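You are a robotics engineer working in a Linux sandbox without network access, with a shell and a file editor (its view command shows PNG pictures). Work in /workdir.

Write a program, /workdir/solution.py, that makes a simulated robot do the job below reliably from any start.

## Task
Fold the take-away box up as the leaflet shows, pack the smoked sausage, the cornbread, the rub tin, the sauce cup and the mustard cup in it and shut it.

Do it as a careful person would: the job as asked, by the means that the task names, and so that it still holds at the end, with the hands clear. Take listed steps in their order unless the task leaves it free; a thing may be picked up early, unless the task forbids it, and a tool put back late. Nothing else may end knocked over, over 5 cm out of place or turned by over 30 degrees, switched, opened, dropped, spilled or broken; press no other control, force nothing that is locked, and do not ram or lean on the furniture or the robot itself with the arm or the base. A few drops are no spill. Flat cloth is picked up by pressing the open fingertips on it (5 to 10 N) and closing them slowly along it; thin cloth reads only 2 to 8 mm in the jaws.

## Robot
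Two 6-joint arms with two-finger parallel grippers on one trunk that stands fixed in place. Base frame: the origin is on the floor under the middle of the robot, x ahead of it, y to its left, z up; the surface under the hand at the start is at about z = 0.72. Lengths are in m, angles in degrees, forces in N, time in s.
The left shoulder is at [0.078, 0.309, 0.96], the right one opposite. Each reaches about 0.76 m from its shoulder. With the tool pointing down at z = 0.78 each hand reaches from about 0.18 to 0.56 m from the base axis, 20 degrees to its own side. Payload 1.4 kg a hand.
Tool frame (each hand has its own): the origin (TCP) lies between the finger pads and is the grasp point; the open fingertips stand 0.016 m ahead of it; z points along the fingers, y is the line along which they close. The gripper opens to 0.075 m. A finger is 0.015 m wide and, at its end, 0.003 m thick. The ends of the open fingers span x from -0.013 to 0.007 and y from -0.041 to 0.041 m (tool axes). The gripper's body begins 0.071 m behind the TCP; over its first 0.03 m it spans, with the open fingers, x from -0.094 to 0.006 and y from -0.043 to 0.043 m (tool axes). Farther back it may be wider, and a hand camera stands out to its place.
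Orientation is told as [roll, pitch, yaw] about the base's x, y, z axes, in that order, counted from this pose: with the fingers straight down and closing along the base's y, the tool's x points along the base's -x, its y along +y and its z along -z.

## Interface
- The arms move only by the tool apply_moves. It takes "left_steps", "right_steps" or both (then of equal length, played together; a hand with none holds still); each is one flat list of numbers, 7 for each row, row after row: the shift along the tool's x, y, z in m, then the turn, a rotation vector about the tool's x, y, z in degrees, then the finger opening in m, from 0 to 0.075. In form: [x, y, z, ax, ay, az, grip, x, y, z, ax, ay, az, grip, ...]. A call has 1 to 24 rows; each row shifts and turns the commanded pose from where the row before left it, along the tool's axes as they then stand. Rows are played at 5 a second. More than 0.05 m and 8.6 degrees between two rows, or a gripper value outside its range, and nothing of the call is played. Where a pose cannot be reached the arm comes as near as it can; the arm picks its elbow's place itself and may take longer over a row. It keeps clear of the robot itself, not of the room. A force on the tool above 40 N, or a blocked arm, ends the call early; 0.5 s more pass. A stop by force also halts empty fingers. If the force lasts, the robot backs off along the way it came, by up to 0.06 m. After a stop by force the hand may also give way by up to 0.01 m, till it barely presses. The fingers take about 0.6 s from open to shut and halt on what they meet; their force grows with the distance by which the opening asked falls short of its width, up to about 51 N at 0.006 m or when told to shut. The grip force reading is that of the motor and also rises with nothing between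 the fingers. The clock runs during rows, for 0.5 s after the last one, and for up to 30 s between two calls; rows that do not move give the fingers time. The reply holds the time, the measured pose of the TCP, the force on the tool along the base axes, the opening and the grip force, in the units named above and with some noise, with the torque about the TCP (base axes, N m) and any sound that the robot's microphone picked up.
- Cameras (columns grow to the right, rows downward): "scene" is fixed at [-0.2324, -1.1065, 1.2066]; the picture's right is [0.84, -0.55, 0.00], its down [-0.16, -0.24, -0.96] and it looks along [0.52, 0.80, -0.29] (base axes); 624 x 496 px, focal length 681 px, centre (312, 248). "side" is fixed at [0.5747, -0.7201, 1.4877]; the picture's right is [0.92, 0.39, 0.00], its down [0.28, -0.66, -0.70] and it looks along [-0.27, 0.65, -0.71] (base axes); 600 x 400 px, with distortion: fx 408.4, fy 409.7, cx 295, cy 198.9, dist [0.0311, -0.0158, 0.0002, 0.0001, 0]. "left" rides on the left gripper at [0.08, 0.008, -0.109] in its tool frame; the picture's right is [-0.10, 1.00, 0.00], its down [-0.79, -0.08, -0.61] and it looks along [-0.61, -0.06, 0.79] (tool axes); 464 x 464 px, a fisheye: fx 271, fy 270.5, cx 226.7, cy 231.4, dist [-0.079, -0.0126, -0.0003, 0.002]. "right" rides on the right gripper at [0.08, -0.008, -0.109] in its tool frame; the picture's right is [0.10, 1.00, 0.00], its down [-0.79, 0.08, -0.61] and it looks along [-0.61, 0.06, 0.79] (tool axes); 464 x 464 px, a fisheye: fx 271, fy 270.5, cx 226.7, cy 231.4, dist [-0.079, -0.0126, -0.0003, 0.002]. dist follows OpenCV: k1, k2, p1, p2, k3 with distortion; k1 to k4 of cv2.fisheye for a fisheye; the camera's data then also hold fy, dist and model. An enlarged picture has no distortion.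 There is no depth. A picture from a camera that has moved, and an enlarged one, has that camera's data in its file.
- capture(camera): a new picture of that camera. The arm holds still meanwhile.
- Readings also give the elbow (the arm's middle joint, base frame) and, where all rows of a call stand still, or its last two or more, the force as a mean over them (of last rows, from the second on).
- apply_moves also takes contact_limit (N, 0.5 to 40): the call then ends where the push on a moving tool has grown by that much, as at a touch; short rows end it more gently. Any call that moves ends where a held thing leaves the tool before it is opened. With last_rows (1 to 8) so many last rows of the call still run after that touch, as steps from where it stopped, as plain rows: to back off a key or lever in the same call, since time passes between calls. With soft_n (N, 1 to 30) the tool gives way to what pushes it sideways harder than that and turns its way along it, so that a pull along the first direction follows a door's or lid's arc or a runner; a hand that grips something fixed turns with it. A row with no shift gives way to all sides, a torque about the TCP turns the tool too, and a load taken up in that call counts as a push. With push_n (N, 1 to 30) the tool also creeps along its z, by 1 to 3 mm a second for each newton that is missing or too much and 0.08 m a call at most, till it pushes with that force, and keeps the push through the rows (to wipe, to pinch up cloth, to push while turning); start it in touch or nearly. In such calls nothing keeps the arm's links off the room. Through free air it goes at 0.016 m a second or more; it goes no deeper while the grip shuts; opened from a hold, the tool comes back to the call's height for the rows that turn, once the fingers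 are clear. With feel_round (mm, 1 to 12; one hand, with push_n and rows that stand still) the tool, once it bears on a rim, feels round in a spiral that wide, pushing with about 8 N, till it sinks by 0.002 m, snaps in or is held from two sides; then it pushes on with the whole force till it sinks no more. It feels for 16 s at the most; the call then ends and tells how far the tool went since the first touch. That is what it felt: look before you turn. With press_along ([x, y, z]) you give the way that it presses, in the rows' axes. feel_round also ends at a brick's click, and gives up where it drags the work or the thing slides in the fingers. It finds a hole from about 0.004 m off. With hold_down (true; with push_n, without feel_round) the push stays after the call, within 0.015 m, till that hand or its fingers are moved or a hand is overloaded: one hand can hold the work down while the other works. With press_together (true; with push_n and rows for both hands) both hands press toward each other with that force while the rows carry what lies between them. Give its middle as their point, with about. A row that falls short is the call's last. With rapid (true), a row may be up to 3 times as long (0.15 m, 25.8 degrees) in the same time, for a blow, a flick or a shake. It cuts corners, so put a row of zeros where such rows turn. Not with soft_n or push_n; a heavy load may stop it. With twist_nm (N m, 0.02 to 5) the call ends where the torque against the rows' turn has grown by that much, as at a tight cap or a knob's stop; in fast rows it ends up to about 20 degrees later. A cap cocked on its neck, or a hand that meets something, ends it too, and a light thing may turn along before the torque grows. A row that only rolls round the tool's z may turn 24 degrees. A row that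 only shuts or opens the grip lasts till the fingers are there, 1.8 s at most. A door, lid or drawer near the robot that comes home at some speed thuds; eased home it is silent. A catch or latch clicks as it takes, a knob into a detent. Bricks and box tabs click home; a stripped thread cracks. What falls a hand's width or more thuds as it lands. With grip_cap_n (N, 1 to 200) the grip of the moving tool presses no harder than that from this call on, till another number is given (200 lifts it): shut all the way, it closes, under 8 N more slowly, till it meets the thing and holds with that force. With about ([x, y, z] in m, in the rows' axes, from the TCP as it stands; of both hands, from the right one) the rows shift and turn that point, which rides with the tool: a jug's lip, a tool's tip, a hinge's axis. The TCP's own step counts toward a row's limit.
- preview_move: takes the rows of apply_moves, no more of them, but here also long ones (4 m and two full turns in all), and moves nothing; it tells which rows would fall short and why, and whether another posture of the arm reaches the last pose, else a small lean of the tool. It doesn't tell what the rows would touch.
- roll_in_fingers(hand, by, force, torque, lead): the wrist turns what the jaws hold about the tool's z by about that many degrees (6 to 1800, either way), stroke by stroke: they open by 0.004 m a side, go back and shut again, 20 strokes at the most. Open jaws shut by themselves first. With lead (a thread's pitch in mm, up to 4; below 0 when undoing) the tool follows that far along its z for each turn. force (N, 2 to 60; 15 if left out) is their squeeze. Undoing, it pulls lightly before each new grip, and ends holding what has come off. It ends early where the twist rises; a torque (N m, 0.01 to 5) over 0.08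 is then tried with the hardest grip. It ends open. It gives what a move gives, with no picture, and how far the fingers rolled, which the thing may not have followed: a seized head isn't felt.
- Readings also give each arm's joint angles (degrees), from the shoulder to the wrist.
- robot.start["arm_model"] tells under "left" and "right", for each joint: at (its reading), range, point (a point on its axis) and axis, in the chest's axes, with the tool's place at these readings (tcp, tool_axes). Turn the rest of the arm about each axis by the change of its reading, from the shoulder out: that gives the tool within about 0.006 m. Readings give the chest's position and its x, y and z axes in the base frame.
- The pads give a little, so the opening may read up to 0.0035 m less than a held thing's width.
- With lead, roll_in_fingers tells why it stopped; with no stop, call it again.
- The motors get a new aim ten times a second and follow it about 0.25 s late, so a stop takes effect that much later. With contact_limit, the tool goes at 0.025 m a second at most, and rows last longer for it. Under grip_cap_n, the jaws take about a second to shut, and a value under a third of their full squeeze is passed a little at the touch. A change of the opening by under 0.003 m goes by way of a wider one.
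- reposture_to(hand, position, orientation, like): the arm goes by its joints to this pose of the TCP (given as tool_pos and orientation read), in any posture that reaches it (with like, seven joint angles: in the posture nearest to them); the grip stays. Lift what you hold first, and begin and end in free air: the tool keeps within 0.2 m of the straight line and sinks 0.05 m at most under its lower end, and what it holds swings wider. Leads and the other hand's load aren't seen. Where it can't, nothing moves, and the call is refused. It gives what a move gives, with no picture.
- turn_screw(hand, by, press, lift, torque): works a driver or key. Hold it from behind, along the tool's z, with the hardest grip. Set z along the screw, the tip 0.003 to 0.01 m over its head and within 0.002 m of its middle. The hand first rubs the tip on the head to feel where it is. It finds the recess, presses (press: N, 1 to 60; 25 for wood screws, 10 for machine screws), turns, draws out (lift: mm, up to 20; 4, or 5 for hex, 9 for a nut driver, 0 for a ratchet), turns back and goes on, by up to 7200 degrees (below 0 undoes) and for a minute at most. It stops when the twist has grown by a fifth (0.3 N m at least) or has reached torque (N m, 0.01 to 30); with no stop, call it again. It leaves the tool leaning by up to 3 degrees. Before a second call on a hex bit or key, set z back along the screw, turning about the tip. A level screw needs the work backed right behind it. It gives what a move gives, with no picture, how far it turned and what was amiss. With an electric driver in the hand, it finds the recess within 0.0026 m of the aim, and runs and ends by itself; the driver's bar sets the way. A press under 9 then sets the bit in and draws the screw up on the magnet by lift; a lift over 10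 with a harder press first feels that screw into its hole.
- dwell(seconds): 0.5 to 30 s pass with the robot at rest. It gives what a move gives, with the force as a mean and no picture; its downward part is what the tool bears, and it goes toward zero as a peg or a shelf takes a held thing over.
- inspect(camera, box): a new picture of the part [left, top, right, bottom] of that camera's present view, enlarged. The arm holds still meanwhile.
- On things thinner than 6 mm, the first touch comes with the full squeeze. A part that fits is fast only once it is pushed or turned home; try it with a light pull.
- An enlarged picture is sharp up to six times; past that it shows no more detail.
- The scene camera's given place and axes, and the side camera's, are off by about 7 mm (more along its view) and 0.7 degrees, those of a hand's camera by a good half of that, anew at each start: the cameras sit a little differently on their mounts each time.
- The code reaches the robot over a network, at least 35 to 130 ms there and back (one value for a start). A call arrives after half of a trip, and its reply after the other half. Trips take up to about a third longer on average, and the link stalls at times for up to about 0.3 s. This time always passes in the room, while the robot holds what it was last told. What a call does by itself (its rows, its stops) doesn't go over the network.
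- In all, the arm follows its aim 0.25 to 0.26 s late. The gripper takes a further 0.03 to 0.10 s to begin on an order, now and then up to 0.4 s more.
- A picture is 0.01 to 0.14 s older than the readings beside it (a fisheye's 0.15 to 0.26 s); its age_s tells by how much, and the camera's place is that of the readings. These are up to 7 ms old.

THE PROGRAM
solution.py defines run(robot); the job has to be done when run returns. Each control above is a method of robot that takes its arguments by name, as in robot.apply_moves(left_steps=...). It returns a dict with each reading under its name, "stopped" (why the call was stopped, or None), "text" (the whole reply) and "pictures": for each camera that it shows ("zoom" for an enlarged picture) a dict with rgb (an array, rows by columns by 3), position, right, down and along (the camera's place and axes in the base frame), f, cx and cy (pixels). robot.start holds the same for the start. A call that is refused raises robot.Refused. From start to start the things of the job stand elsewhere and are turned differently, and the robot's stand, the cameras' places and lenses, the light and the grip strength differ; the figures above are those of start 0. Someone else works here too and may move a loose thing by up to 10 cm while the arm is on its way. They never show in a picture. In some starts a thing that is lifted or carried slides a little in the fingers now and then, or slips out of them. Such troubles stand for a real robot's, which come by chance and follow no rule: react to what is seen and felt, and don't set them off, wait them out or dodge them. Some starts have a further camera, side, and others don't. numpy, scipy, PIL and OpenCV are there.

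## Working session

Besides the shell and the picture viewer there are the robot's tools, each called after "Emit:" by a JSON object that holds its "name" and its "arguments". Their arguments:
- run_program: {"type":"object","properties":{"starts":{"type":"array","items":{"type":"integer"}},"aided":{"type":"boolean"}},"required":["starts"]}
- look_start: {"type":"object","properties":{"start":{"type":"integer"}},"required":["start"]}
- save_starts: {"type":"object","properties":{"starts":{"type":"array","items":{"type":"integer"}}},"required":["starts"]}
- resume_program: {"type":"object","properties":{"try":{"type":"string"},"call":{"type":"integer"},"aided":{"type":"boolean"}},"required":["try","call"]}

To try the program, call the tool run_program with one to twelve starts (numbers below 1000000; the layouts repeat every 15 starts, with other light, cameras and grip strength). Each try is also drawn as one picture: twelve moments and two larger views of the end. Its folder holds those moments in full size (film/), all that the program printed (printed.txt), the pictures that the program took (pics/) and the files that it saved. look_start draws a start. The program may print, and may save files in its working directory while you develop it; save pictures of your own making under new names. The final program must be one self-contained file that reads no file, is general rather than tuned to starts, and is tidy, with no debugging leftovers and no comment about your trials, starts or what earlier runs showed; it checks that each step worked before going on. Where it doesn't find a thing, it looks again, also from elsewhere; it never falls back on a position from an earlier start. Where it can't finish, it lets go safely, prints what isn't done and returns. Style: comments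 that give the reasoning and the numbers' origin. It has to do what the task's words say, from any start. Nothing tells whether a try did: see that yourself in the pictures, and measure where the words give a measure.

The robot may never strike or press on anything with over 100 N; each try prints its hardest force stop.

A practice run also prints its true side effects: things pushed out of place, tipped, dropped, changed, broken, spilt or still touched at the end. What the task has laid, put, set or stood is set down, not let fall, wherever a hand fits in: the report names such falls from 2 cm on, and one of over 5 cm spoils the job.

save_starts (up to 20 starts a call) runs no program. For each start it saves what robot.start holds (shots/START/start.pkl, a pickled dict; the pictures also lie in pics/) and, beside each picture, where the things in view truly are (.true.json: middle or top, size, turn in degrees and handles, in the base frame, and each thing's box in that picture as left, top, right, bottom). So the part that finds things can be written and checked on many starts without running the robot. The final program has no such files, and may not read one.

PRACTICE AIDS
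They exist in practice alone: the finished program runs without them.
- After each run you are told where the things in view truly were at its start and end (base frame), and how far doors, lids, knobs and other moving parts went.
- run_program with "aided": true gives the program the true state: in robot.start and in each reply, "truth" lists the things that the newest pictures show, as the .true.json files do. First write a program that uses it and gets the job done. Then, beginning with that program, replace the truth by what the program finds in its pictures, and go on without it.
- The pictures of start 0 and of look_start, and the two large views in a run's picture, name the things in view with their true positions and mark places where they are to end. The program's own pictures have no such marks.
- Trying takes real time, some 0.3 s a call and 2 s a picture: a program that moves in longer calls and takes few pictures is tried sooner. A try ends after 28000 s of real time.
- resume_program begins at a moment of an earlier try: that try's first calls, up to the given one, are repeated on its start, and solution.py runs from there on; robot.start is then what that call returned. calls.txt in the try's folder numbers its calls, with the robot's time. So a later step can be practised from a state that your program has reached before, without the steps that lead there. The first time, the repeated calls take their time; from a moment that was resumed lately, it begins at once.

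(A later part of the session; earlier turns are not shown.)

```bash
cd /workdir; grep -v "^  look" runs/080_start9/log.txt | cut -c1-175 | head -120
```

```text
10 t11 survey [0.444 0.127 3.057] [ 0.2 -0.9  0.1 -1.1  2.4  3.7  0.8  0.4 -1.6 -0.5  0.7 -1.4] |  
== folding the sides up 13:46:51 cpu 7
PLAN side+ 36.1 ['l']
PLACE 1.0 [0.39  0.091] -134.0
19 t60 slid l 114,39,5 e -17,-17,2 F -4,-5,17 w0 g46 r -28,253,4 e 60,23,1 F 6,2,18 w0 g46 |  | dB 21,23 22
22 t63 measure floor 0 (1 views) |  | dB -4,-1 2
31 t78 slid l -7,-66,3 e -18,5,0 F -4,-1,11 w0 g46 r 53,165,4 e 32,-7,1 F 5,-3,20 w0 g46 |  | dB 14,4 9
34 t81 measure floor 0 (1 views) |  
43 t95 slid l -32,-64,3 e -18,9,0 F -3,-0,12 w0 g46 r 58,157,4 e 23,-7,1 F 3,-2,19 w0 g46 |  | dB 6,-2 4
46 t98 measure floor 0 (1 views) |  
55 t113 slid l -44,-59,4 e -18,11,1 F -4,-0,10 w0 g46 r 56,227,4 e 33,-3,1 F 2,-1,19 w0 g46 |  | dB 6,-2 3
58 t116 measure floor 0 (1 views) |  
PLAN side- 1.9 ['l']
66 t134 closed l -90,-30,4/-155,-29,2 e 1,0,2 F 0,-2,8 w65 g4 |  
67 t140 shut P25-22 lean0 l -88,-33,1/-152,-32,-1 e 3,-3,-3 F -3,2,27 w64 g16 |  
68 t144 rolled l -93,-30,4/-137,-30,28 e 4,-0,-3 F 0,1,20 w50 g0 | side-=14 
72 t148 measure side- 12 (1 views) |  | dB 2,1 0
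PLAN side- 0.8 ['l', 'r']
83 t168 ready l -171,2,8 e -2,2,4 F -0,-1,0 w0 g43 r 78,39,4/3,40,4 e 2,-6,1 F -1,3,18 w75 g0 |  
STOP stopped in row 3 (left hand): the force on the tool passed its limit at 40 N (the readings [('left', array([ 2.2, -6.5,  8. , -1.3, -0.1,  2.2])), ('right', array([ 0.6, 
TROUBLE a move was stopped: stopped in row 3 (left hand): the force on the tool passed its limit at 40 N (the readings
91 t180 measure side- 15 (1 views) | side-=15 | dB 5,0 0
PLAN side- 0.6 ['l', 'r']
102 t199 ready l -172,-0,8 e -3,-0,4 F 1,0,0 w0 g0 r 77,46,4/2,47,3 e 1,1,1 F -2,1,17 w75 g0 |  
103 t201 aim 40 felt 28 low -3 lift 0 extra 0.0 slid 0 l -155,-4,12 e -7,-4,-4 F -7,1,-2 w0 g0 | side-=27 
104 t202 aim 54 felt 39 low -4 lift 0 extra 0.6 slid 0 l -149,-4,20 e -11,-4,-5 F -10,0,-2 w0 g0 | side-=36 
105 t204 aim 65 felt 51 low -4 lift -2 extra 1.6 slid 0 l -141,-4,27 e -12,-4,-0 F -9,-2,-0 w0 g0 | side-=47 
106 t205 aim 77 felt 75 low -5 lift -5 extra 2.5 slid 0 l -122,-3,38 e -3,-3,9 F -7,-1,2 w0 g0 | side-=73 
107 t206 aim 101 felt 122 low 14 lift -8 extra 1.6 slid 0 l -93,-2,28 e 10,-2,-3 F -7,2,2 w0 g0 | side-=116 
108 t208 aim 148 felt 139 low 8 lift 0 extra -2.7 slid 0 l -79,-6,28 e -11,-6,-1 F -8,-1,6 w0 g0 | side-=138 frontE-=-5 backE-=-5 
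109 t209 aim 165 felt 149 low 9 lift 5 extra -2.5 slid 0 l -76,-6,23 e -18,-6,4 F -8,-3,16 w0 g0 | side-=145 frontE-=-22 backE-=-22 
110 t211 aim 166 felt 150 low 8 lift 10 extra -1.3 slid 1 l -74,-5,23 e -23,-5,4 F -8,-4,14 w0 g0 | side-=147 frontE-=-29 backE-=-29 
111 t212 aim 166 felt 151 low 9 lift 15 extra -0.1 slid 1 l -74,-6,22 e -27,-6,2 F -8,-3,14 w0 g0 | side-=149 frontE-=-34 backE-=-34 
112 t214 aim 166 felt 155 low 8 lift 20 extra 0.9 slid 1 l -72,-6,20 e -30,-6,-0 F -7,-2,10 w0 g0 | side-=152 frontE-=-46 backE-=-46 
113 t216 aim 166 felt 157 low 8 lift 20 extra 1.4 slid 0 l -71,-7,19 e -29,-7,-2 F -7,-1,10 w0 g0 | side-=154 frontE-=-56 backE-=-56 
114 t218 aim 166 felt 159 low 8 lift 20 extra 1.5 slid 0 l -71,-7,17 e -29,-7,-3 F -7,-2,8 w0 g0 | side-=157 frontE-=-64 backE-=-64 
115 t220 aim 166 felt 159 low 8 lift 20 extra 1.4 slid 0 l -71,-7,17 e -29,-7,-3 F -6,-2,8 w0 g1 | side-=158 frontE-=-68 backE-=-68 
119 t226 measure side- 94 (1 views) | side-=93 frontE-=-34 backE-=-34 
123 t231 measure front ear- -35 (2 views) |  
124 t231 measure back ear- -34 (1 views) |  
PLAN side+ 2.2 ['l']
132 t253 closed l 154,-1,2/87,-2,6 e -4,-1,1 F 1,0,10 w67 g8 |  | dB 2,-0 0
133 t259 shut P26-26 lean-12 l 154,-5,-1/88,-6,4 e 1,-4,-3 F 3,2,27 w66 g11 |  
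134 t263 rolled l 144,-6,30/89,-8,2 e -0,-6,-5 F -2,0,30 w62 g9 | side+=39 
139 t271 measure side+ 20 (1 views) | side+=17 
PLAN side+ 2.1 ['r', 'l']
149 t289 ready r 165,35,4 e 3,-0,-1 F 2,-1,2 w0 g46 l -9,-25,5/-61,-78,5 e 2,-5,2 F 2,-6,27 w75 g0 |  | dB -2,4 0
150 t291 aim 46 felt 30 low -6 lift 0 extra 0.0 slid 1 r 148,36,16 e 10,1,-4 F 5,0,-2 w0 g46 | side+=25 
151 t292 aim 56 felt 37 low -7 lift 0 extra 1.2 slid 0 r 145,36,21 e 15,1,-5 F 8,1,-1 w0 g46 | side+=30 
152 t294 aim 63 felt 42 low -6 lift -4 extra 2.8 slid 0 r 142,36,24 e 19,1,-2 F 14,2,4 w0 g45 | side+=33 
153 t295 aim 68 felt 39 low -5 lift -8 extra 4.8 slid 0 r 144,37,21 e 26,2,-3 F 15,2,4 w0 g46 | side+=29 
154 t297 aim 65 felt 37 low -5 lift -8 extra 7.9 slid 0 r 145,37,20 e 24,2,-3 F 11,2,4 w0 g46 |  
155 t298 aim 63 felt 37 low -5 lift -8 extra 10.9 slid 0 r 145,37,19 e 23,2,-3 F 11,3,4 w0 g46 |  
156 t300 aim 63 felt 38 low -4 lift -8 extra 12.0 slid 0 r 144,37,20 e 22,2,-3 F 11,3,4 w0 g46 |  
157 t301 aim 64 felt 38 low -4 lift -8 extra 12.0 slid 0 r 144,37,20 e 23,2,-3 F 12,2,4 w0 g46 |  | dB -2,0 1
158 t303 aim 64 felt 38 low -4 lift -8 extra 12.0 slid 0 r 144,37,20 e 23,2,-3 F 13,2,5 w0 g46 |  
159 t304 aim 64 felt 39 low -4 lift -8 extra 12.0 slid 0 r 144,37,20 e 22,2,-3 F 12,2,5 w0 g46 |  
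160 t306 aim 65 felt 39 low -4 lift -8 extra 12.0 slid 0 r 144,37,20 e 23,2,-3 F 14,2,5 w0 g46 |  
161 t307 aim 65 felt 40 low -4 lift -8 extra 12.0 slid 0 r 143,37,21 e 22,2,-2 F 14,3,5 w0 g46 |  
162 t308 aim 66 felt 40 low -5 lift -8 extra 12.0 slid 0 r 143,37,21 e 23,2,-2 F 14,3,5 w0 g45 |  
163 t310 aim 66 felt 40 low -4 lift -8 extra 12.0 slid 0 r 143,37,20 e 23,2,-3 F 14,4,5 w0 g45 |  
164 t311 aim 66 felt 40 low -4 lift -8 extra 12.0 slid 0 r 143,37,20 e 23,2,-3 F 14,2,5 w0 g46 |  
165 t313 aim 66 felt 41 low -4 lift -8 extra 12.0 slid 0 r 142,37,21 e 23,2,-3 F 14,2,4 w0 g46 |  
166 t314 aim 67 felt 41 low -4 lift -8 extra 12.0 slid 0 r 142,37,21 e 23,2,-3 F 15,3,6 w0 g46 |  
167 t316 aim 67 felt 41 low -4 lift -8 extra 12.0 slid 0 r 142,37,21 e 23,2,-3 F 15,3,5 w0 g46 |  
168 t317 aim 67 felt 42 low -4 lift -8 extra 12.0 slid 0 r 142,37,21 e 23,2,-2 F 14,3,5 w0 g46 |  
169 t318 aim 68 felt 40 low -4 lift -8 extra 12.0 slid 0 r 142,37,21 e 24,2,-4 F 14,2,5 w0 g46 |  
173 t324 measure side+ 22 (1 views) | side+=18 
177 t330 measure front ear+ 0 (2 views) |  
181 t336 measure back ear+ 0 (2 views) |  
PLAN side+ 1.8 ['r', 'l']
192 t355 ready r 162,34,5 e 1,-1,-0 F 0,-1,0 w0 g46 l -8,-22,6/-62,-74,5 e 1,-2,2 F 2,-4,26 w75 g0 |  | dB -2,5 0
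193 t357 aim 46 felt 33 low -5 lift 0 extra 0.0 slid 0 r 147,33,18 e 10,-2,-3 F 6,-0,-2 w0 g46 | side+=27 
194 t358 aim 59 felt 36 low -6 lift -3 extra 0.8 slid 0 r 145,34,20 e 19,-1,-5 F 9,1,2 w0 g46 | side+=29 
195 t359 aim 62 felt 38 low -6 lift -7 extra 3.0 slid 0 r 144,33,21 e 21,-2,-2 F 14,2,6 w0 g46 |  
196 t361 aim 64 felt 38 low -6 lift -8 extra 5.4 slid 0 r 144,33,21 e 24,-2,-2 F 14,2,6 w0 g46 |  
197 t362 aim 64 felt 38 low -6 lift -8 extra 8.1 slid 0 r 144,33,21 e 24,-2,-2 F 15,3,5 w0 g46 |  
198 t364 aim 64 felt 37 low -5 lift -8 extra 10.8 slid 0 r 144,33,19 e 24,-2,-3 F 15,3,5 w0 g46 | side+=27 
199 t365 aim 63 felt 38 low -5 lift -8 extra 12.0 slid 0 r 144,33,20 e 23,-2,-3 F 12,2,5 w0 g46 |  
200 t367 aim 64 felt 37 low -5 lift -8 extra 12.0 slid 0 r 144,33,19 e 24,-2,-4 F 14,2,3 w0 g46 |  
201 t368 aim 63 felt 37 low -4 lift -8 extra 12.0 slid 0 r 144,33,19 e 23,-2,-3 F 13,2,6 w0 g46 |  
202 t370 aim 63 felt 37 low -4 lift -8 extra 12.0 slid 0 r 144,33,19 e 23,-2,-3 F 12,2,5 w0 g46 |  
203 t371 aim 63 felt 37 low -4 lift -8 extra 12.0 slid 0 r 144,33,19 e 23,-2,-3 F 12,2,6 w0 g46 |  
204 t372 aim 63 felt 38 low -4 lift -8 extra 12.0 slid 0 r 143,33,19 e 23,-2,-3 F 12,1,5 w0 g45 |  
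205 t374 aim 64 felt 38 low -4 lift -8 extra 12.0 slid 0 r 144,33,20 e 24,-2,-3 F 14,2,4 w0 g46 |  
206 t375 aim 64 felt 38 low -4 lift -8 extra 12.0 slid 0 r 143,34,19 e 23,-1,-4 F 14,2,4 w0 g46 |  | dB -2,0 0
207 t377 aim 64 felt 38 low -4 lift -8 extra 12.0 slid 0 r 143,33,19 e 23,-2,-4 F 15,2,4 w0 g46 |  
208 t378 aim 64 felt 38 low -4 lift -8 extra 12.0 slid 0 r 143,34,19 e 23,-1,-4 F 15,2,4 w0 g46 |  
209 t380 aim 64 felt 38 low -4 lift -8 extra 12.0 slid 0 r 143,34,19 e 23,-1,-3 F 14,3,5 w0 g46 |  
210 t381 aim 64 felt 38 low -4 lift -8 extra 12.0 slid 0 r 143,34,19 e 23,-1,-3 F 14,2,5 w0 g46 |  
211 t382 aim 64 felt 38 low -4 lift -8 extra 12.0 slid 0 r 143,34,19 e 23,-1,-3 F 14,3,6 w0 g45 |  
212 t384 aim 64 felt 39 low -4 lift -8 extra 12.0 slid 0 r 142,34,20 e 22,-1,-3 F 14,2,3 w0 g45 |  
216 t390 measure side+ 21 (1 views) | side+=18 
220 t395 measure front ear+ 0 (2 views) |  
224 t402 measure back ear+ 0 (2 views) |  
PLAN side+ 1.7 ['r', 'l']
234 t419 ready r 166,34,3 e 5,-1,-2 F 2,-1,1 w0 g46 l -7,-22,6/-61,-74,5 e 3,-2,2 F 3,-5,26 w75 g0 |  | dB -1,3 0
235 t421 aim 45 felt 32 low -5 lift 0 extra 0.0 slid 0 r 147,34,17 e 10,-1,-3 F 4,-0,-2 w0 g46 | side+=25 
236 t422 aim 58 felt 35 low -6 lift -3 extra 0.8 slid 0 r 146,35,19 e 19,-0,-6 F 9,1,-0 w0 g46 | side+=28 
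237 t424 aim 61 felt 39 low -6 lift -6 extra 3.0 slid 0 r 144,34,22 e 20,-1,-1 F 14,2,4 w0 g45 | side+=29 
238 t425 aim 65 felt 37 low -5 lift -8 extra 5.1 slid 0 r 144,34,20 e 25,-1,-3 F 15,3,5 w0 g46 | side+=27 
239 t427 aim 63 felt 36 low -5 lift -8 extra 8.1 slid 0 r 145,34,19 e 24,-1,-3 F 11,1,4 w0 g46 |  
240 t428 aim 62 felt 36 low -5 lift -8 extra 10.9 slid 0 r 145,34,19 e 23,-1,-3 F 11,2,5 w0 g46 |  
241 t430 aim 62 felt 36 low -5 lift -8 extra 12.0 slid 0 r 144,34,19 e 23,-1,-3 F 12,2,6 w0 g46 |  
242 t431 aim 62 felt 36 low -5 lift -8 extra 12.0 slid 0 r 145,34,19 e 23,-1,-3 F 12,2,5 w0 g46 |  
243 t433 aim 62 felt 36 low -5 lift -8 extra 12.0 slid 0 r 144,34,19 e 23,-1,-3 F 10,2,5 w0 g46 |  
244 t434 aim 62 felt 37 low -5 lift -8 extra 12.0 slid 0 r 144,34,19 e 22,-1,-3 F 11,2,6 w0 g45 |  
245 t436 aim 63 felt 37 low -5 lift -8 extra 12.0 slid 0 r 144,34,20 e 23,-1,-3 F 13,1,4 w0 g46 |  
246 t437 aim 63 felt 38 low -5 lift -8 extra 12.0 slid 0 r 143,34,20 e 22,-1,-2 F 13,2,4 w0 g47 |  
247 t439 aim 64 felt 38 low -5 lift -8 extra 12.0 slid 0 r 143,34,20 e 23,-1,-3 F 15,2,4 w0 g46 |  | dB -2,1 0
248 t440 aim 64 felt 38 low -4 lift -8 extra 12.0 slid 0 r 143,34,20 e 23,-1,-3 F 14,2,4 w0 g46 |  
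249 t441 aim 64 felt 38 low -4 lift -8 extra 12.0 slid 0 r 143,35,20 e 23,-0,-3 F 14,1,4 w0 g46 |  
250 t443 aim 64 felt 38 low -4 lift -8 extra 12.0 slid 0 r 143,35,20 e 23,-0,-3 F 14,2,4 w0 g45 |  
251 t444 aim 64 felt 39 low -4 lift -8 extra 12.0 slid 0 r 143,35,20 e 23,-0,-3 F 14,2,5 w0 g46 |  
252 t446 aim 65 felt 39 low -4 lift -8 extra 12.0 slid 0 r 143,35,20 e 24,-0,-3 F 15,3,5 w0 g46 |  
253 t447 aim 65 felt 40 low -4 lift -8 extra 12.0 slid 0 r 142,35,21 e 23,-0,-3 F 15,2,5 w0 g46 |  
254 t449 aim 66 felt 39 low -4 lift -8 extra 12.0 slid 0 r 143,35,20 e 24,-0,-4 F 15,2,5 w0 g46 |  
258 t455 measure side+ 21 (1 views) | side+=18 
263 t463 measure front ear+ 0 (2 views) |  
264 t463 measure back ear+ 0 (1 views) |  
```

```bash
cd /workdir && for s in 9 15 17 18; do echo "## $s"; grep -B1 "^STOP" runs/080_start$s/log.txt | cut -c1-250; grep "^==" runs/080_start$s/log.txt; tail -2 runs/080_start$s/log.txt | cut -c1-200; done; for s in 15 17 18; do echo "## $s"; sed -n '1,/^== folding the ears/p' runs/080_start$s/log.txt | grep -v "^  look\|closed\|shut P\|measure .* ear\|measure floor" | awk '/ aim /{n++; if(n>5 && n%4) next} /ready/{n=0} {print}' | sed 's/ w0 g[0-9]*//; s/ w75 g0//; s/extra/x/; s/slid 0 //' | cut -c1-130 | head -70; done
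```

```text
## 9
83 t168 ready l -171,2,8 e -2,2,4 F -0,-1,0 w0 g43 r 78,39,4/3,40,4 e 2,-6,1 F -1,3,18 w75 g0 |  
STOP stopped in row 3 (left hand): the force on the tool passed its limit at 40 N (the readings [('left', array([ 2.2, -6.5,  8. , -1.3, -0.1,  2.2])), ('right', array([ 0.6,  6.2,  2.2, -1.9,  6.2,  0.8]))]
== folding the sides up 13:46:51 cpu 7
<run_path>.Trouble: not folded far enough: side+

## 15
PLAN side+ 1.4 ['l', 'r']
STOP stopped in row 2 (left hand): the force on the tool passed its limit at 40 N (the readings [('left', array([-0.5,  1.4,  0.5, -0.9,  0.7, -0.6]))]
--
663 t1235 cap 15 roll 0 push 20 l 3,-77,8/3,-90,8 e 3,2,-3 F 0,-1,22 w13 g17 |  
STOP stopped in row 2 (left hand): the force on the tool passed its limit at 40 N (the readings [('left', array([ 2.3,  1.9, -3.7,  4. ,  5.5,  2.7]))]
== folding the sides up 13:46:50 cpu 7
== folding the ears in 14:03:44 cpu 141
== lifting the inner wall 14:13:14 cpu 214
== locking the front wall 14:14:41 cpu 231
728 t1338 done |  
MARK p5 728
## 17
378 t697 cap 15 roll 0 push 20 l 12,-134,2 e 12,-48,-9 F -1,-8,22 w10 g12 | top=100 front=-0 
STOP stopped in row 3 (left hand): the held thing left the tool; the commanded pose is now the  [('left', array([ 3.4,  0.9, -4. , -2.1, -5.8,  3.6]))]
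--
435 t797 cap 40 roll 5 push 0 l 13,-132,19 e 13,-46,8 F -1,-7,7 w9 g38 | top=79 inner=3 front=21 
STOP stopped in row 4 (left hand): the force on the tool passed its limit at 40 N (the readings [('left', array([ 3.8,  7.3, -0.4, -6.7, -3.5,  3.9]))]
--
485 t876 cap 40 roll 5 push 0 l 11,-131,18 e 11,-45,7 F -1,-7,5 w8 g37 | inner=2 front=19 | dB 0,2 -1
STOP stopped in row 4 (left hand): the held thing left the tool; the commanded pose is now the  [('left', array([ 2.9,  6.6,  1. , -7.7, -4.4,  3.3]))]
--
535 t958 cap 15 roll 0 push 20 l 13,-135,3 e 13,-50,-8 F 0,-7,21 w8 g13 | inner=3 top=102 front=-0 
STOP stopped in row 4 (left hand): the held thing left the tool; the commanded pose is now the  [('left', array([ 3. ,  1. , -2.6, -4.1, -6.2,  2.7]))]
--
584 t1032 cap 40 roll 5 push 0 l 12,-133,19 e 12,-48,8 F -2,-6,5 w9 g36 | inner=2 front=19 
STOP stopped in row 5 (left hand): the held thing left the tool; the commanded pose is now the  [('left', array([ 2.9,  6.9,  1. , -7.9, -5.3,  3.2]))]
--
633 t1107 cap 40 roll 5 push 0 l 12,-134,20 e 12,-48,9 F -2,-7,7 w10 g35 | top=81 inner=3 front=20 
STOP stopped in row 5 (left hand): the held thing left the tool; the commanded pose is now the  [('left', array([ 3. ,  6.9,  1.2, -8.4, -5.9,  3.1]))]
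== folding the sides up 13:46:50 cpu 7
== folding the ears in 13:53:15 cpu 45
== lifting the inner wall 14:03:04 cpu 90
== locking the front wall 14:03:57 cpu 92
<run_path>.Trouble: not folded far enough: front

## 18
160 t370 ready r 173,-34,14 e 4,1,8 F -2,-1,1 w0 g38 l -17,14,4/-70,67,4 e -3,-4,1 F 2,1,18 w75 g0 |  
STOP stopped in row 3 (right hand): the force on the tool passed its limit at 40 N (the reading [('left', array([ 0.1,  5.9,  2.2, -5.8,  3.8,  0.9])), ('right', array([ 2.2, -8.7, 12.2, -3. ,  0.2,  1.7]))]
== folding the sides up 13:46:52 cpu 7
== folding the ears in 14:01:54 cpu 239
<run_path>.Trouble: not folded far enough: back ear+

## 15
10 t10 survey [0.467 0.016 2.663] [ 0.2 -0.7  0.   0.3 -0.7 -0.  -1.   0.3 -1.   2.3 -0.7 -3.5] |  
== folding the sides up 13:46:50 cpu 7
PLAN side+ 2.8 ['r']
SHORT out of reach, approached as far as the arm can: row 16 (row 16: the arm would meet the other arm; short by 0.013 m and 2.0 d
20 t37 rolled r 80,41,4/119,38,29 e -8,4,-7 F 0,-1,23 w46 g0 |  | dB 2,1 0
24 t42 measure side+ 0 (1 views) |  
30 t54 rolled r 82,42,4/121,39,27 e -5,5,-9 F 1,-1,21 w46 g0 |  
34 t58 measure side+ 0 (1 views) |  
40 t70 rolled r 82,41,3/122,39,27 e -5,4,-8 F 1,-1,22 w47 g0 |  
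44 t75 measure side+ 0 (1 views) |  
50 t87 rolled r 80,41,3/120,39,28 e -8,3,-7 F -1,-0,23 w47 g0 |  
54 t91 measure side+ 0 (1 views) |  | dB -2,2 0
60 t106 rolled r 86,41,3/126,40,26 e -10,2,-7 F -0,-1,23 w46 g0 | side+=1 
64 t110 measure side+ 0 (1 views) |  
70 t122 rolled r 81,43,3/121,41,27 e -5,4,-8 F 0,-0,22 w46 g0 |  
74 t126 measure side+ 0 (1 views) | side+=1 
80 t142 rolled r 98,42,3/140,41,30 e 2,4,-4 F 1,-3,21 w50 g6 | side+=36 | dB -3,2 0
85 t150 measure side+ 16 (1 views) | side+=13 | dB -6,1 0
PLAN side+ 1.4 ['l', 'r']
STOP stopped in row 2 (left hand): the force on the tool passed its limit at 40 N (the readings [('left', array([-0.5,  1.4,  0.5,
TROUBLE a move was stopped: stopped in row 2 (left hand): the force on the tool passed its limit at 40 N (the readings
105 t182 measure side+ 17 (1 views) |  
PLAN side+ 1.4 ['l', 'r']
116 t201 ready l 166,-35,5 e 2,-0,0 F 2,0,4 r -66,77,1/-14,22,1 e -3,4,-2 F -0,2,19 |  
117 t203 aim 42 felt 23 low -7 lift 0 x 0.0 slid 1 l 152,-38,12 e 12,-3,-5 F 5,-0,-1 | side+=18 
118 t204 aim 49 felt 29 low -8 lift 0 x 1.6 slid 2 l 149,-38,17 e 14,-3,-5 F 9,-0,-1 | side+=23 
119 t206 aim 55 felt 39 low -8 lift 0 x 3.4 slid 2 l 143,-39,23 e 11,-4,-2 F 12,-1,-0 | side+=30 | dB -4,-1 -1
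120 t207 aim 65 felt 43 low -7 lift -5 x 4.6 slid 5 l 137,-43,24 e 15,-8,-1 F 15,-2,4 |  | dB -3,-0 -1
121 t208 aim 69 felt 41 low -3 lift -8 x 6.8 slid 4 l 138,-44,20 e 20,-9,-4 F 14,-1,4 | side+=26 
124 t212 aim 68 felt 42 low -3 lift -8 x 12.0 slid 4 l 138,-45,20 e 20,-10,-4 F 14,-2,4 |  
128 t218 aim 68 felt 42 low -3 lift -8 x 12.0 slid 4 l 137,-45,20 e 19,-10,-3 F 13,-2,4 |  
132 t223 aim 68 felt 42 low -2 lift -8 x 12.0 slid 3 l 137,-46,20 e 19,-11,-4 F 13,-1,3 |  
136 t229 aim 68 felt 43 low -2 lift -8 x 12.0 slid 4 l 136,-46,20 e 18,-11,-4 F 13,-1,4 |  
140 t234 measure side+ 22 (1 views) !side+ 22/16 | side+=16 
PLAN side+ 1.5 ['l', 'r']
162 t283 ready l 167,-37,4 e 4,-2,-1 F 4,1,6 r -60,69,1/-7,16,2 e 4,-3,-2 F -1,0,17 |  
163 t285 aim 44 felt 29 low -4 lift 0 x 0.0 l 150,-35,14 e 11,-0,-5 F 6,1,-2 | side+=23 
164 t286 aim 55 felt 36 low -6 lift 0 x 1.1 l 146,-36,20 e 15,-1,-6 F 9,1,-1 | side+=30 
165 t288 aim 62 felt 47 low -6 lift -4 x 2.7 slid 3 l 136,-39,26 e 12,-4,1 F 13,-0,5 | side+=37 | dB -5,-1 -2
166 t289 aim 73 felt 51 low -4 lift -7 x 3.8 slid 5 l 130,-41,27 e 15,-6,1 F 16,-0,5 |  | dB -4,-0 -1
167 t290 aim 77 felt 50 low -4 lift -8 x 5.8 slid 6 l 130,-42,27 e 17,-7,0 F 15,-0,5 |  
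170 t294 aim 78 felt 54 low -2 lift -8 x 12.0 slid 3 l 129,-42,27 e 17,-7,0 F 16,-1,6 |  
174 t300 aim 80 felt 54 low -2 lift -8 x 12.0 slid 4 l 129,-42,27 e 17,-7,0 F 14,-1,6 |  
178 t306 aim 81 felt 54 low -3 lift -8 x 12.0 slid 5 l 128,-43,28 e 17,-8,0 F 16,-0,6 |  
182 t311 aim 81 felt 55 low -2 lift -8 x 12.0 slid 4 l 127,-43,28 e 16,-8,0 F 15,-0,7 | side+=40 
186 t316 measure side+ 24 (1 views) | side+=20 
PLAN side+ 1.4 ['l', 'r']
208 t372 ready l 164,0,5 e 2,0,-0 F 1,1,0 r -62,17,3/-10,70,3 e 3,-0,-0 F -1,0,18 |  
209 t374 aim 47 felt 29 low -5 lift 0 x 0.0 l 150,-3,15 e 12,-3,-6 F 5,-2,-1 | side+=25 
210 t375 aim 55 felt 37 low -7 lift 0 x 1.5 l 146,-3,21 e 14,-3,-4 F 10,-2,1 | side+=32 
211 t376 aim 63 felt 43 low -7 lift -4 x 3.0 l 143,-3,25 e 19,-3,-0 F 17,-3,6 | side+=36 
212 t378 aim 69 felt 42 low -7 lift -8 x 4.8 l 143,-3,24 e 25,-3,-0 F 18,-3,9 | side+=35 | dB -2,-0 -1
213 t379 aim 68 felt 43 low -6 lift -8 x 7.7 l 143,-3,24 e 24,-3,0 F 16,-4,8 |  
216 t383 aim 68 felt 43 low -6 lift -8 x 12.0 l 142,-2,23 e 24,-2,-0 F 17,-4,8 |  
220 t389 aim 69 felt 43 low -6 lift -8 x 12.0 l 142,-3,23 e 24,-3,-1 F 17,-2,8 |  
224 t394 aim 69 felt 44 low -5 lift -8 x 12.0 l 141,-2,24 e 23,-2,-1 F 18,-3,8 |  
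228 t400 aim 69 felt 43 low -5 lift -8 x 12.0 l 142,-2,23 e 24,-2,-1 F 15,-4,7 |  
232 t405 measure side+ 23 (1 views) | side+=19 
PLAN side+ 1.0 ['l', 'r']
251 t442 ready l 168,3,4 e 5,3,-2 F 3,-0,5 r -64,18,2/-11,72,3 e 2,-0,-0 F -0,-0,18 |  
252 t444 aim 47 felt 30 low -5 lift 0 x 0.0 l 149,1,15 e 12,1,-6 F 5,-1,-0 | side+=26 
253 t445 aim 56 felt 40 low -7 lift 0 x 1.3 l 144,0,22 e 13,0,-4 F 9,-2,0 | side+=34 
254 t447 aim 66 felt 48 low -7 lift -4 x 2.5 slid 1 l 138,-0,28 e 17,-0,1 F 16,-3,7 | side+=41 | dB -2,-0 0
255 t448 aim 74 felt 50 low -7 lift -8 x 4.0 slid 1 l 136,0,29 e 21,0,4 F 18,-3,10 | side+=43 
256 t449 aim 76 felt 53 low -6 lift -8 x 6.4 l 135,0,30 e 21,0,3 F 20,-4,11 | side+=45 
TROUBLE the side+ does not follow the finger
272 t484 measure side+ 57 (3 views) | side+=58 lid=2 | dB -18,10 3
PLAN side+ 1.5 ['l', 'r']
283 t503 ready l 143,0,26 e 4,0,-1 F 0,1,1 r -60,16,2/-7,70,2 e 5,-3,-1 F -2,-2,19 |  
284 t505 aim 84 felt 88 low -5 lift 0 x 0.0 slid 1 l 108,-1,42 e -4,-1,6 F 4,-0,1 | side+=85 
## 17
10 t10 survey [ 0.475 -0.028  2.992] [ 0.  -0.6  0.4  1.6  1.2 -0.5  0.2 -0.2 -0.8  2.4  0.7  1.6] |  
== folding the sides up 13:46:50 cpu 7
PLAN side+ 2.6 ['r']
19 t39 rolled r 95,34,2/148,34,32 e 2,5,-6 F -0,1,29 w61 g10 | side+=38 
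24 t47 measure side+ 18 (1 views) | side+=17 
PLAN side+ 0.9 ['r', 'l']
35 t66 ready r 165,-2,6 e 2,-2,1 F -1,1,-0 l -74,-49,0/1,-48,1 e 1,-3,-3 F -0,-3,17 |  
36 t68 aim 45 felt 31 low -5 lift 0 x 0.0 r 149,-0,16 e 10,-0,-4 F 5,1,-2 | side+=26 
37 t70 aim 57 felt 39 low -7 lift -3 x 0.9 r 145,0,22 e 16,0,-2 F 10,1,1 | side+=33 
38 t71 aim 65 felt 43 low -4 lift -7 x 2.4 slid 1 r 141,4,22 e 19,4,-2 F 14,3,4 |  | dB -3,1 1
39 t72 aim 69 felt 48 low -4 lift -8 x 4.5 slid 2 r 136,4,26 e 18,4,2 F 16,4,7 | side+=38 
40 t74 aim 74 felt 96 low -5 lift -8 x 6.5 r 104,1,42 e -11,1,17 F 6,1,-2 | side+=82 
43 t78 aim 166 felt 154 low -9 lift -8 x -0.3 slid 2 r 55,-11,26 e -15,-11,14 F 5,1,15 | side+=152 frontE+=-47 backE+=-47 
50 t90 measure side+ 93 (1 views) | side+=93 frontE+=-39 backE+=-39 
PLAN side- inf ['r']
PLACE 1.6 [ 0.424 -0.12 ] 135.0
68 t135 slid r 122,37,36 e 2,2,-1 F -0,0,-2 w2 g54 |  | dB 42,99 -37 z2 t0
PLAN side- 1.5 ['r']
80 t158 rolled r -141,30,27/-95,30,2 e 2,-1,-3 F -0,-2,20 w53 g0 | side-=13 
84 t162 measure side- 13 (1 views) |  | dB 2,1 0
PLAN side- 1.5 ['r', 'l']
95 t179 ready r -175,33,11 e -5,-2,6 F 0,0,0 l 21,-15,2/58,-80,1 e 0,-1,-1 F -1,-1,21 |  
96 t181 aim 38 felt 26 low -3 lift 0 x 0.0 r -156,39,11 e -6,4,-4 F -7,-0,-1 | side-=23 
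97 t183 aim 52 felt 38 low -5 lift 0 x 0.6 r -150,38,20 e -10,3,-4 F -8,-0,-2 | side-=33 
98 t184 aim 64 felt 47 low -5 lift -3 x 1.5 r -144,38,26 e -14,3,-1 F -8,0,-1 | side-=42 
99 t185 aim 73 felt 58 low -6 lift -6 x 2.8 r -136,37,33 e -14,2,6 F -10,2,3 | side-=53 
100 t187 aim 84 felt 107 low 3 lift -8 x 3.9 r -99,35,37 e 14,0,10 F -6,-0,2 | side-=103 
103 t191 aim 166 felt 149 low 14 lift 10 x -1.4 r -80,40,20 e -27,5,1 F -8,4,14 | side-=145 backE-=-23 frontE-=-23 
107 t197 aim 166 felt 154 low 13 lift 20 x 3.1 slid 1 r -77,42,18 e -35,7,-3 F -9,4,14 | backE-=-30 frontE-=-30 
114 t209 measure side- 89 (1 views) | side-=90 backE-=-22 frontE-=-22 
PLAN side- 0.9 ['r', 'l']
127 t226 ready r -121,36,38 e -2,1,2 F 0,-1,-0 l 28,-8,2/47,-80,1 e 0,2,-2 F -0,2,19 |  
128 t228 aim 116 felt 126 low 6 lift 0 x 0.0 r -85,38,34 e 6,3,-6 F -5,-2,-0 | side-=127 
129 t229 aim 152 felt 149 low 2 lift 3 x -2.7 r -68,38,25 e -5,3,-2 F -6,1,8 | side-=148 backE-=-34 frontE-=-34 
130 t230 aim 166 felt 158 low 2 lift 5 x -3.0 r -65,37,19 e -7,2,3 F -4,3,9 | side-=156 backE-=-61 frontE-=-61 
131 t232 aim 166 felt 160 low 1 lift 6 x -3.0 r -64,37,17 e -8,2,1 F -6,3,10 | side-=159 backE-=-71 frontE-=-71 
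132 t234 aim 166 felt 158 low 2 lift 6 x -3.3 slid 1 r -65,36,18 e -9,1,2 F -7,1,7 |  
140 t247 measure side- 93 (2 views) | side-=94 backE-=-39 frontE-=-39 
146 t254 done |  
MARK p2 146
== folding the ears in 13:53:15 cpu 45
## 18
10 t10 survey [ 0.498 -0.136  0.111] [-1.9  0.2 -1.1  1.6 -4.8 -0.  -1.  -0.7 -0.   0.8 -0.8 -1.7] |  
== folding the sides up 13:46:52 cpu 7
PLAN side+ inf []
PLACE 2.7 [ 0.461 -0.069] -7.0
19 t56 slid r -90,26,5 e 12,-12,2 F 4,-3,14 l -43,292,4 e -8,-17,1 F 1,-2,13 w0 g40 |  | dB -18,45 -8
31 t72 slid r -78,-28,4 e 4,-7,1 F 2,-2,14 l -64,173,3 e -6,-14,0 F -0,-3,14 w0 g40 |  | dB -12,17 -4
PLAN side- 3.2 ['r']
PLACE 2.9 [ 0.461 -0.069] -7.0
43 t126 rolled r -98,-28,6/-145,-29,33 e -2,1,-3 F 0,0,25 w54 g0 | side-=12 
47 t130 measure side- 11 (1 views) |  
53 t146 rolled r -103,-31,6/-146,-31,31 e -3,-2,-4 F 1,-0,23 w50 g0 | side-=14 
57 t150 measure side- 13 (1 views) |  
PLAN side- 1.4 ['l', 'r']
68 t171 ready l -167,-1,8 e -3,-1,3 F 1,-0,0 r 3,-53,2/75,-35,3 e 2,0,-0 F 4,1,17 w74 g0 |  
69 t173 aim 37 felt 23 low -6 lift 0 x 0.0 l -152,2,12 e -9,2,-3 F -5,0,-1 | side-=18 
70 t174 aim 49 felt 34 low -8 lift 0 x 0.9 l -148,2,21 e -12,2,-2 F -7,0,-1 | side-=27 
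71 t176 aim 60 felt 40 low -11 lift -5 x 1.9 l -144,2,27 e -19,2,3 F -12,4,3 | side-=33 
72 t177 aim 66 felt 48 low -11 lift -8 x 3.8 l -140,3,32 e -21,3,9 F -15,5,7 | side-=40 
73 t178 aim 74 felt 58 low -12 lift -8 x 5.2 l -133,3,38 e -19,3,12 F -17,4,11 | side-=50 
TROUBLE the side- does not follow the finger
80 t188 measure side- 55 (1 views) |  
PLAN side- 0.7 ['l', 'r']
91 t203 ready l -149,2,26 e -1,2,1 F -1,0,1 r -1,-46,2/74,-47,1 e -2,-2,-2 F 3,-2,18 w74 g0 |  
92 t204 aim 80 felt 85 low -4 lift 0 x 0.0 l -113,-3,39 e 3,-3,5 F -4,1,-1 | side-=84 
93 t206 aim 111 felt 107 low -0 lift -2 x -1.9 l -98,-2,40 e -2,-2,2 F -5,3,-0 | side-=105 
94 t207 aim 133 felt 134 low 5 lift -2 x -2.5 l -80,-1,32 e -1,-1,-2 F -6,2,2 | side-=134 
95 t209 aim 160 felt 145 low 6 lift 0 x -3.0 l -74,-0,26 e -12,-0,7 F -8,3,12 | side-=143 backE-=-17 frontE-=-17 
96 t210 aim 166 felt 151 low 7 lift 4 x -1.9 l -73,-1,22 e -15,-1,7 F -9,1,16 | side-=149 backE-=-36 frontE-=-36 
99 t215 aim 166 felt 161 low 7 lift 17 x -1.6 l -70,-0,15 e -24,-0,-3 F -8,-0,15 | backE-=-77 frontE-=-77 
104 t223 measure side- 94 (1 views) | side-=95 backE-=-43 frontE-=-43 
PLAN side+ inf ['r']
PLACE 10.8 [ 0.4   -0.155] -18.0
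120 t265 slid l -148,-65,35 e 3,2,-1 F -4,3,-0 w2 g50 |  | dB -54,-84 -12
PLAN side+ 11.1 ['r']
PLACE 10.7 [ 0.397 -0.151] -17.0
133 t312 rolled r 140,-31,31/87,-31,2 e -3,1,-3 F 1,2,22 w60 g8 | side+=38 
138 t319 measure side+ 17 (1 views) | side+=17 
PLAN side+ 6.5 ['r', 'l']
PLACE 2.3 [ 0.406 -0.059] -19.0
146 t349 slid r -120,90,35 e 2,-0,-1 F 1,1,-1 w2 g51 | side-=97 | dB -21,88 -1 z2 t1
PLAN side+ 2.2 ['r', 'l']
160 t370 ready r 173,-34,14 e 4,1,8 F -2,-1,1 l -17,14,4/-70,67,4 e -3,-4,1 F 2,1,18 |  
STOP stopped in row 3 (right hand): the force on the tool passed its limit at 40 N (the reading [('left', array([ 0.1,  5.9,  2.2,
TROUBLE a move was stopped: stopped in row 3 (right hand): the force on the tool passed its limit at 40 N (the reading
167 t378 measure side+ 18 (1 views) |  | dB -3,0 -1
PLAN side+ 2.0 ['r', 'l']
178 t394 ready r 171,-34,10 e 0,1,5 F 1,0,1 l -4,28,4/-69,64,4 e 2,2,1 F 4,2,17 w74 g0 |  
179 t396 aim 43 felt 33 low -1 lift 0 x 0.0 r 155,-39,16 e 5,-4,-5 F 6,1,-2 | side+=35 
180 t397 aim 59 felt 50 low 0 lift -1 x 0.3 r 144,-43,25 e 6,-8,-4 F 8,0,-2 | side+=48 | dB -3,-2 0
181 t398 aim 76 felt 72 low -0 lift -1 x 0.4 r 127,-43,35 e 3,-8,-0 F 8,0,-0 | side+=69 
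182 t400 aim 98 felt 104 low 4 lift -1 x -0.2 r 101,-40,35 e -4,-5,-2 F 7,0,1 | side+=101 
183 t401 aim 130 felt 138 low -2 lift 2 x -2.2 r 72,-40,35 e -7,-5,-4 F 6,2,3 | side+=136 frontE+=-3 backE+=-3 
186 t405 aim 166 felt 147 low 8 lift 20 x 0.4 slid 1 r 75,-32,25 e 32,3,2 F 9,1,7 | side+=142 frontE+=-14 backE+=-14 
190 t412 aim 166 felt 158 low 15 lift 20 x 4.2 slid 1 r 77,-33,16 e 35,2,-5 F 8,-0,13 | side+=147 
195 t420 measure side+ 86 (1 views) | side+=87 frontE+=-13 backE+=-13 | dB -2,-1 -1
PLAN side+ 1.4 ['r', 'l']
215 t456 ready r 124,-34,39 e 1,1,4 F 0,1,1 l -13,12,4/-66,64,3 e -1,-8,0 F 2,0,17 w74 g0 |  
216 t458 aim 111 felt 115 low 4 lift 0 x 0.0 r 93,-33,36 e -2,2,-4 F 6,1,1 | side+=113 
217 t459 aim 141 felt 116 low 10 lift 3 x -1.8 r 95,-34,31 e 24,1,-3 F 8,1,1 |  
218 t460 aim 142 felt 118 low 8 lift 8 x 0.8 r 93,-35,33 e 26,0,-5 F 11,0,3 |  
219 t462 aim 144 felt 121 low 7 lift 13 x 3.1 r 90,-35,33 e 28,0,-7 F 12,0,5 |  | dB -2,-1 0
220 t463 aim 147 felt 126 low 13 lift 17 x 5.4 slid 1 r 89,-37,28 e 32,-2,-13 F 14,0,5 |  
TROUBLE the side+ does not follow the finger
229 t476 measure side+ 85 (1 views) | side+=87 | dB -8,-0 -1
PLAN side+ 0.9 ['r', 'l']
240 t492 ready r 125,-33,40 e 2,2,4 F -0,0,1 l -19,11,2/-56,75,2 e -1,-2,-1 F 1,-1,19 |  
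241 t494 aim 111 felt 124 low 5 lift 0 x 0.0 r 87,-38,34 e -8,-3,-6 F 5,1,-1 | side+=124 
242 t495 aim 150 felt 143 low 3 lift 3 x -3.0 r 72,-38,28 e 8,-3,0 F 6,-0,3 | side+=143 frontE+=-19 backE+=-19 
243 t496 aim 166 felt 150 low 2 lift 5 x -3.0 r 68,-37,24 e 11,-2,8 F 8,-2,12 | side+=149 frontE+=-33 backE+=-33 
244 t498 aim 166 felt 156 low 2 lift 6 x -1.8 r 66,-37,20 e 11,-2,4 F 6,-3,9 | side+=154 frontE+=-54 backE+=-54 
```

```bash
cd /workdir && f() { sed 's/ w75 g0//; s/ (1 views)//; s/measure/m/; s/ |  *$//' | cut -c1-$1; }; grep -E "closed|shut P" runs/080_start15/log.txt | head -14 | f 120 | sed -n '3,6p;13,14p'; echo; echo "## 18 ears"; sed -n '/^== folding the ears/,$p' runs/080_start18/log.txt | grep -v "^  look\|ready\|^  File\|^    " | f 130 | head -90
```

```text
28 t49 closed r 78,37,9/143,35,7 e -14,6,5 F 0,1,8 w65 g0 |  | dB -4,0 0
29 t51 shut P20-23 lean-12 r 84,42,3/132,40,4 e -2,5,-4 F 0,-5,16 w48 g3
38 t65 closed r 79,37,8/143,35,7 e -13,6,5 F 0,-2,10 w64 g0 |  | dB -2,1 1
39 t67 shut P20-23 lean-12 r 83,41,4/132,39,5 e -3,4,-3 F 0,-4,15 w48 g2
78 t132 closed r 88,37,6/153,37,4 e -4,7,2 F 2,-1,6 w65 g4
79 t138 shut P21-23 lean-12 r 90,42,2/154,42,2 e 2,5,-3 F 3,-4,19 w64 g11 | side+=3 

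## 18 ears
== folding the ears in 14:01:54 cpu 239
PLAN front ear+ 0.1 ['r', 'l']
267 t537 twisted r 69,-71,33 e -2,-1,-3 F 2,1,-2 w2 g51 | frontE+=113 side+=87 
272 t547 m front ear+ 49 | frontE+=51 
PLAN front ear+ 0.1 ['r', 'l']
283 t566 tucked r 101,-65,38/75,-64,39 e -4,-5,3 F -2,-4,1 w26 g0 | frontE+=148 side+=91 
288 t576 m front ear+ 84 | frontE+=86 side+=90 
PLAN back ear- 1.7 ['l', 'r']
299 t598 twisted l -63,81,41 e 4,-1,4 F -2,-0,1 w2 g51 | backE-=95 side-=87 | dB -2,1 0
304 t607 m back ear- 42 | backE-=44 
PLAN back ear- 0.3 ['l', 'r']
314 t625 tucked l -80,60,33/-101,60,32 e 2,3,-3 F 2,0,-1 w21 g0 | backE-=150 side-=89 
323 t641 m back ear- 86 (2 views) | side-=88 backE-=86 
PLAN back ear- 0.4 ['l', 'r']
334 t661 tucked l -81,61,32/-102,61,31 e 3,5,-4 F 2,1,-1 w21 g0 | backE-=151 side-=90 
343 t678 m back ear- 89 (2 views) | side-=88 backE-=90 
PLAN front ear- 15.3 ['r', 'l']
PLACE 2.0 [ 0.428 -0.056] -16.0
352 t719 slid r -53,-0,36 e 1,0,-1 F -1,-1,1 w2 g52 |  | dB 47,17 9
355 t722 m floor 0
PLAN front ear- 1.8 ['r', 'l']
366 t740 twisted r -63,-95,37 e 6,-0,1 F 2,2,-1 w2 g51 | frontE-=74 side-=86 
375 t757 m front ear- 30 (2 views) | frontE-=31 
PLAN front ear- 0.3 ['r', 'l']
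386 t776 twisted r -72,-71,37 e -1,-1,1 F -3,-2,1 w2 g51 | frontE-=114 
391 t785 m front ear- 62 | frontE-=63 
PLAN front ear- 0.3 ['r', 'l']
400 t802 tucked r -76,-73,40/-103,-72,38 e 2,-13,3 F -1,-3,3 w27 g0 | frontE-=145 side-=92 
409 t820 m front ear- 83 (2 views) | side-=91 frontE-=84 
PLAN back ear+ inf []
PLACE 1.3 [ 0.402 -0.103] -1.0
419 t852 slid l -113,-79,38 e 0,-1,1 F -1,-1,3 w2 g51 | back=1 | dB -13,-55 15 z2 t1
422 t856 m floor 0 | back=-0 
PLAN back ear+ 1.7 ['l', 'r']
TROUBLE the left arm cannot reach [0.528 0.014 0.768]
435 t872 m side+ 89
438 t876 m back ear+ -40
PLAN back ear+ 1.2 ['l', 'r']
TROUBLE the left arm cannot reach [0.527 0.014 0.768]
451 t893 m side+ 89
454 t896 m back ear+ -40
PLAN back ear+ 1.2 ['l', 'r']
TROUBLE the left arm cannot reach [0.527 0.013 0.768]
467 t913 m side+ 89
470 t917 m back ear+ -40
PLAN back ear+ 1.1 ['l', 'r']
TROUBLE the left arm cannot reach [0.528 0.014 0.768]
483 t933 m side+ 89
486 t937 m back ear+ -40
PLAN back ear+ 1.1 ['l', 'r']
TROUBLE the left arm cannot reach [0.527 0.014 0.768]
499 t954 m side+ 89
502 t958 m back ear+ -40
PLAN back ear+ 1.2 ['l', 'r']
TROUBLE the left arm cannot reach [0.527 0.014 0.768]
515 t974 m side+ 90
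518 t978 m back ear+ -40
PLAN back ear+ 1.2 ['l', 'r']
TROUBLE the left arm cannot reach [0.528 0.013 0.768]
531 t994 m side+ 89
538 t1007 m back ear+ -39 (2 views)
solution.py", line 2463, in run
<run_path>.Trouble: not folded far enough: back ear+
```

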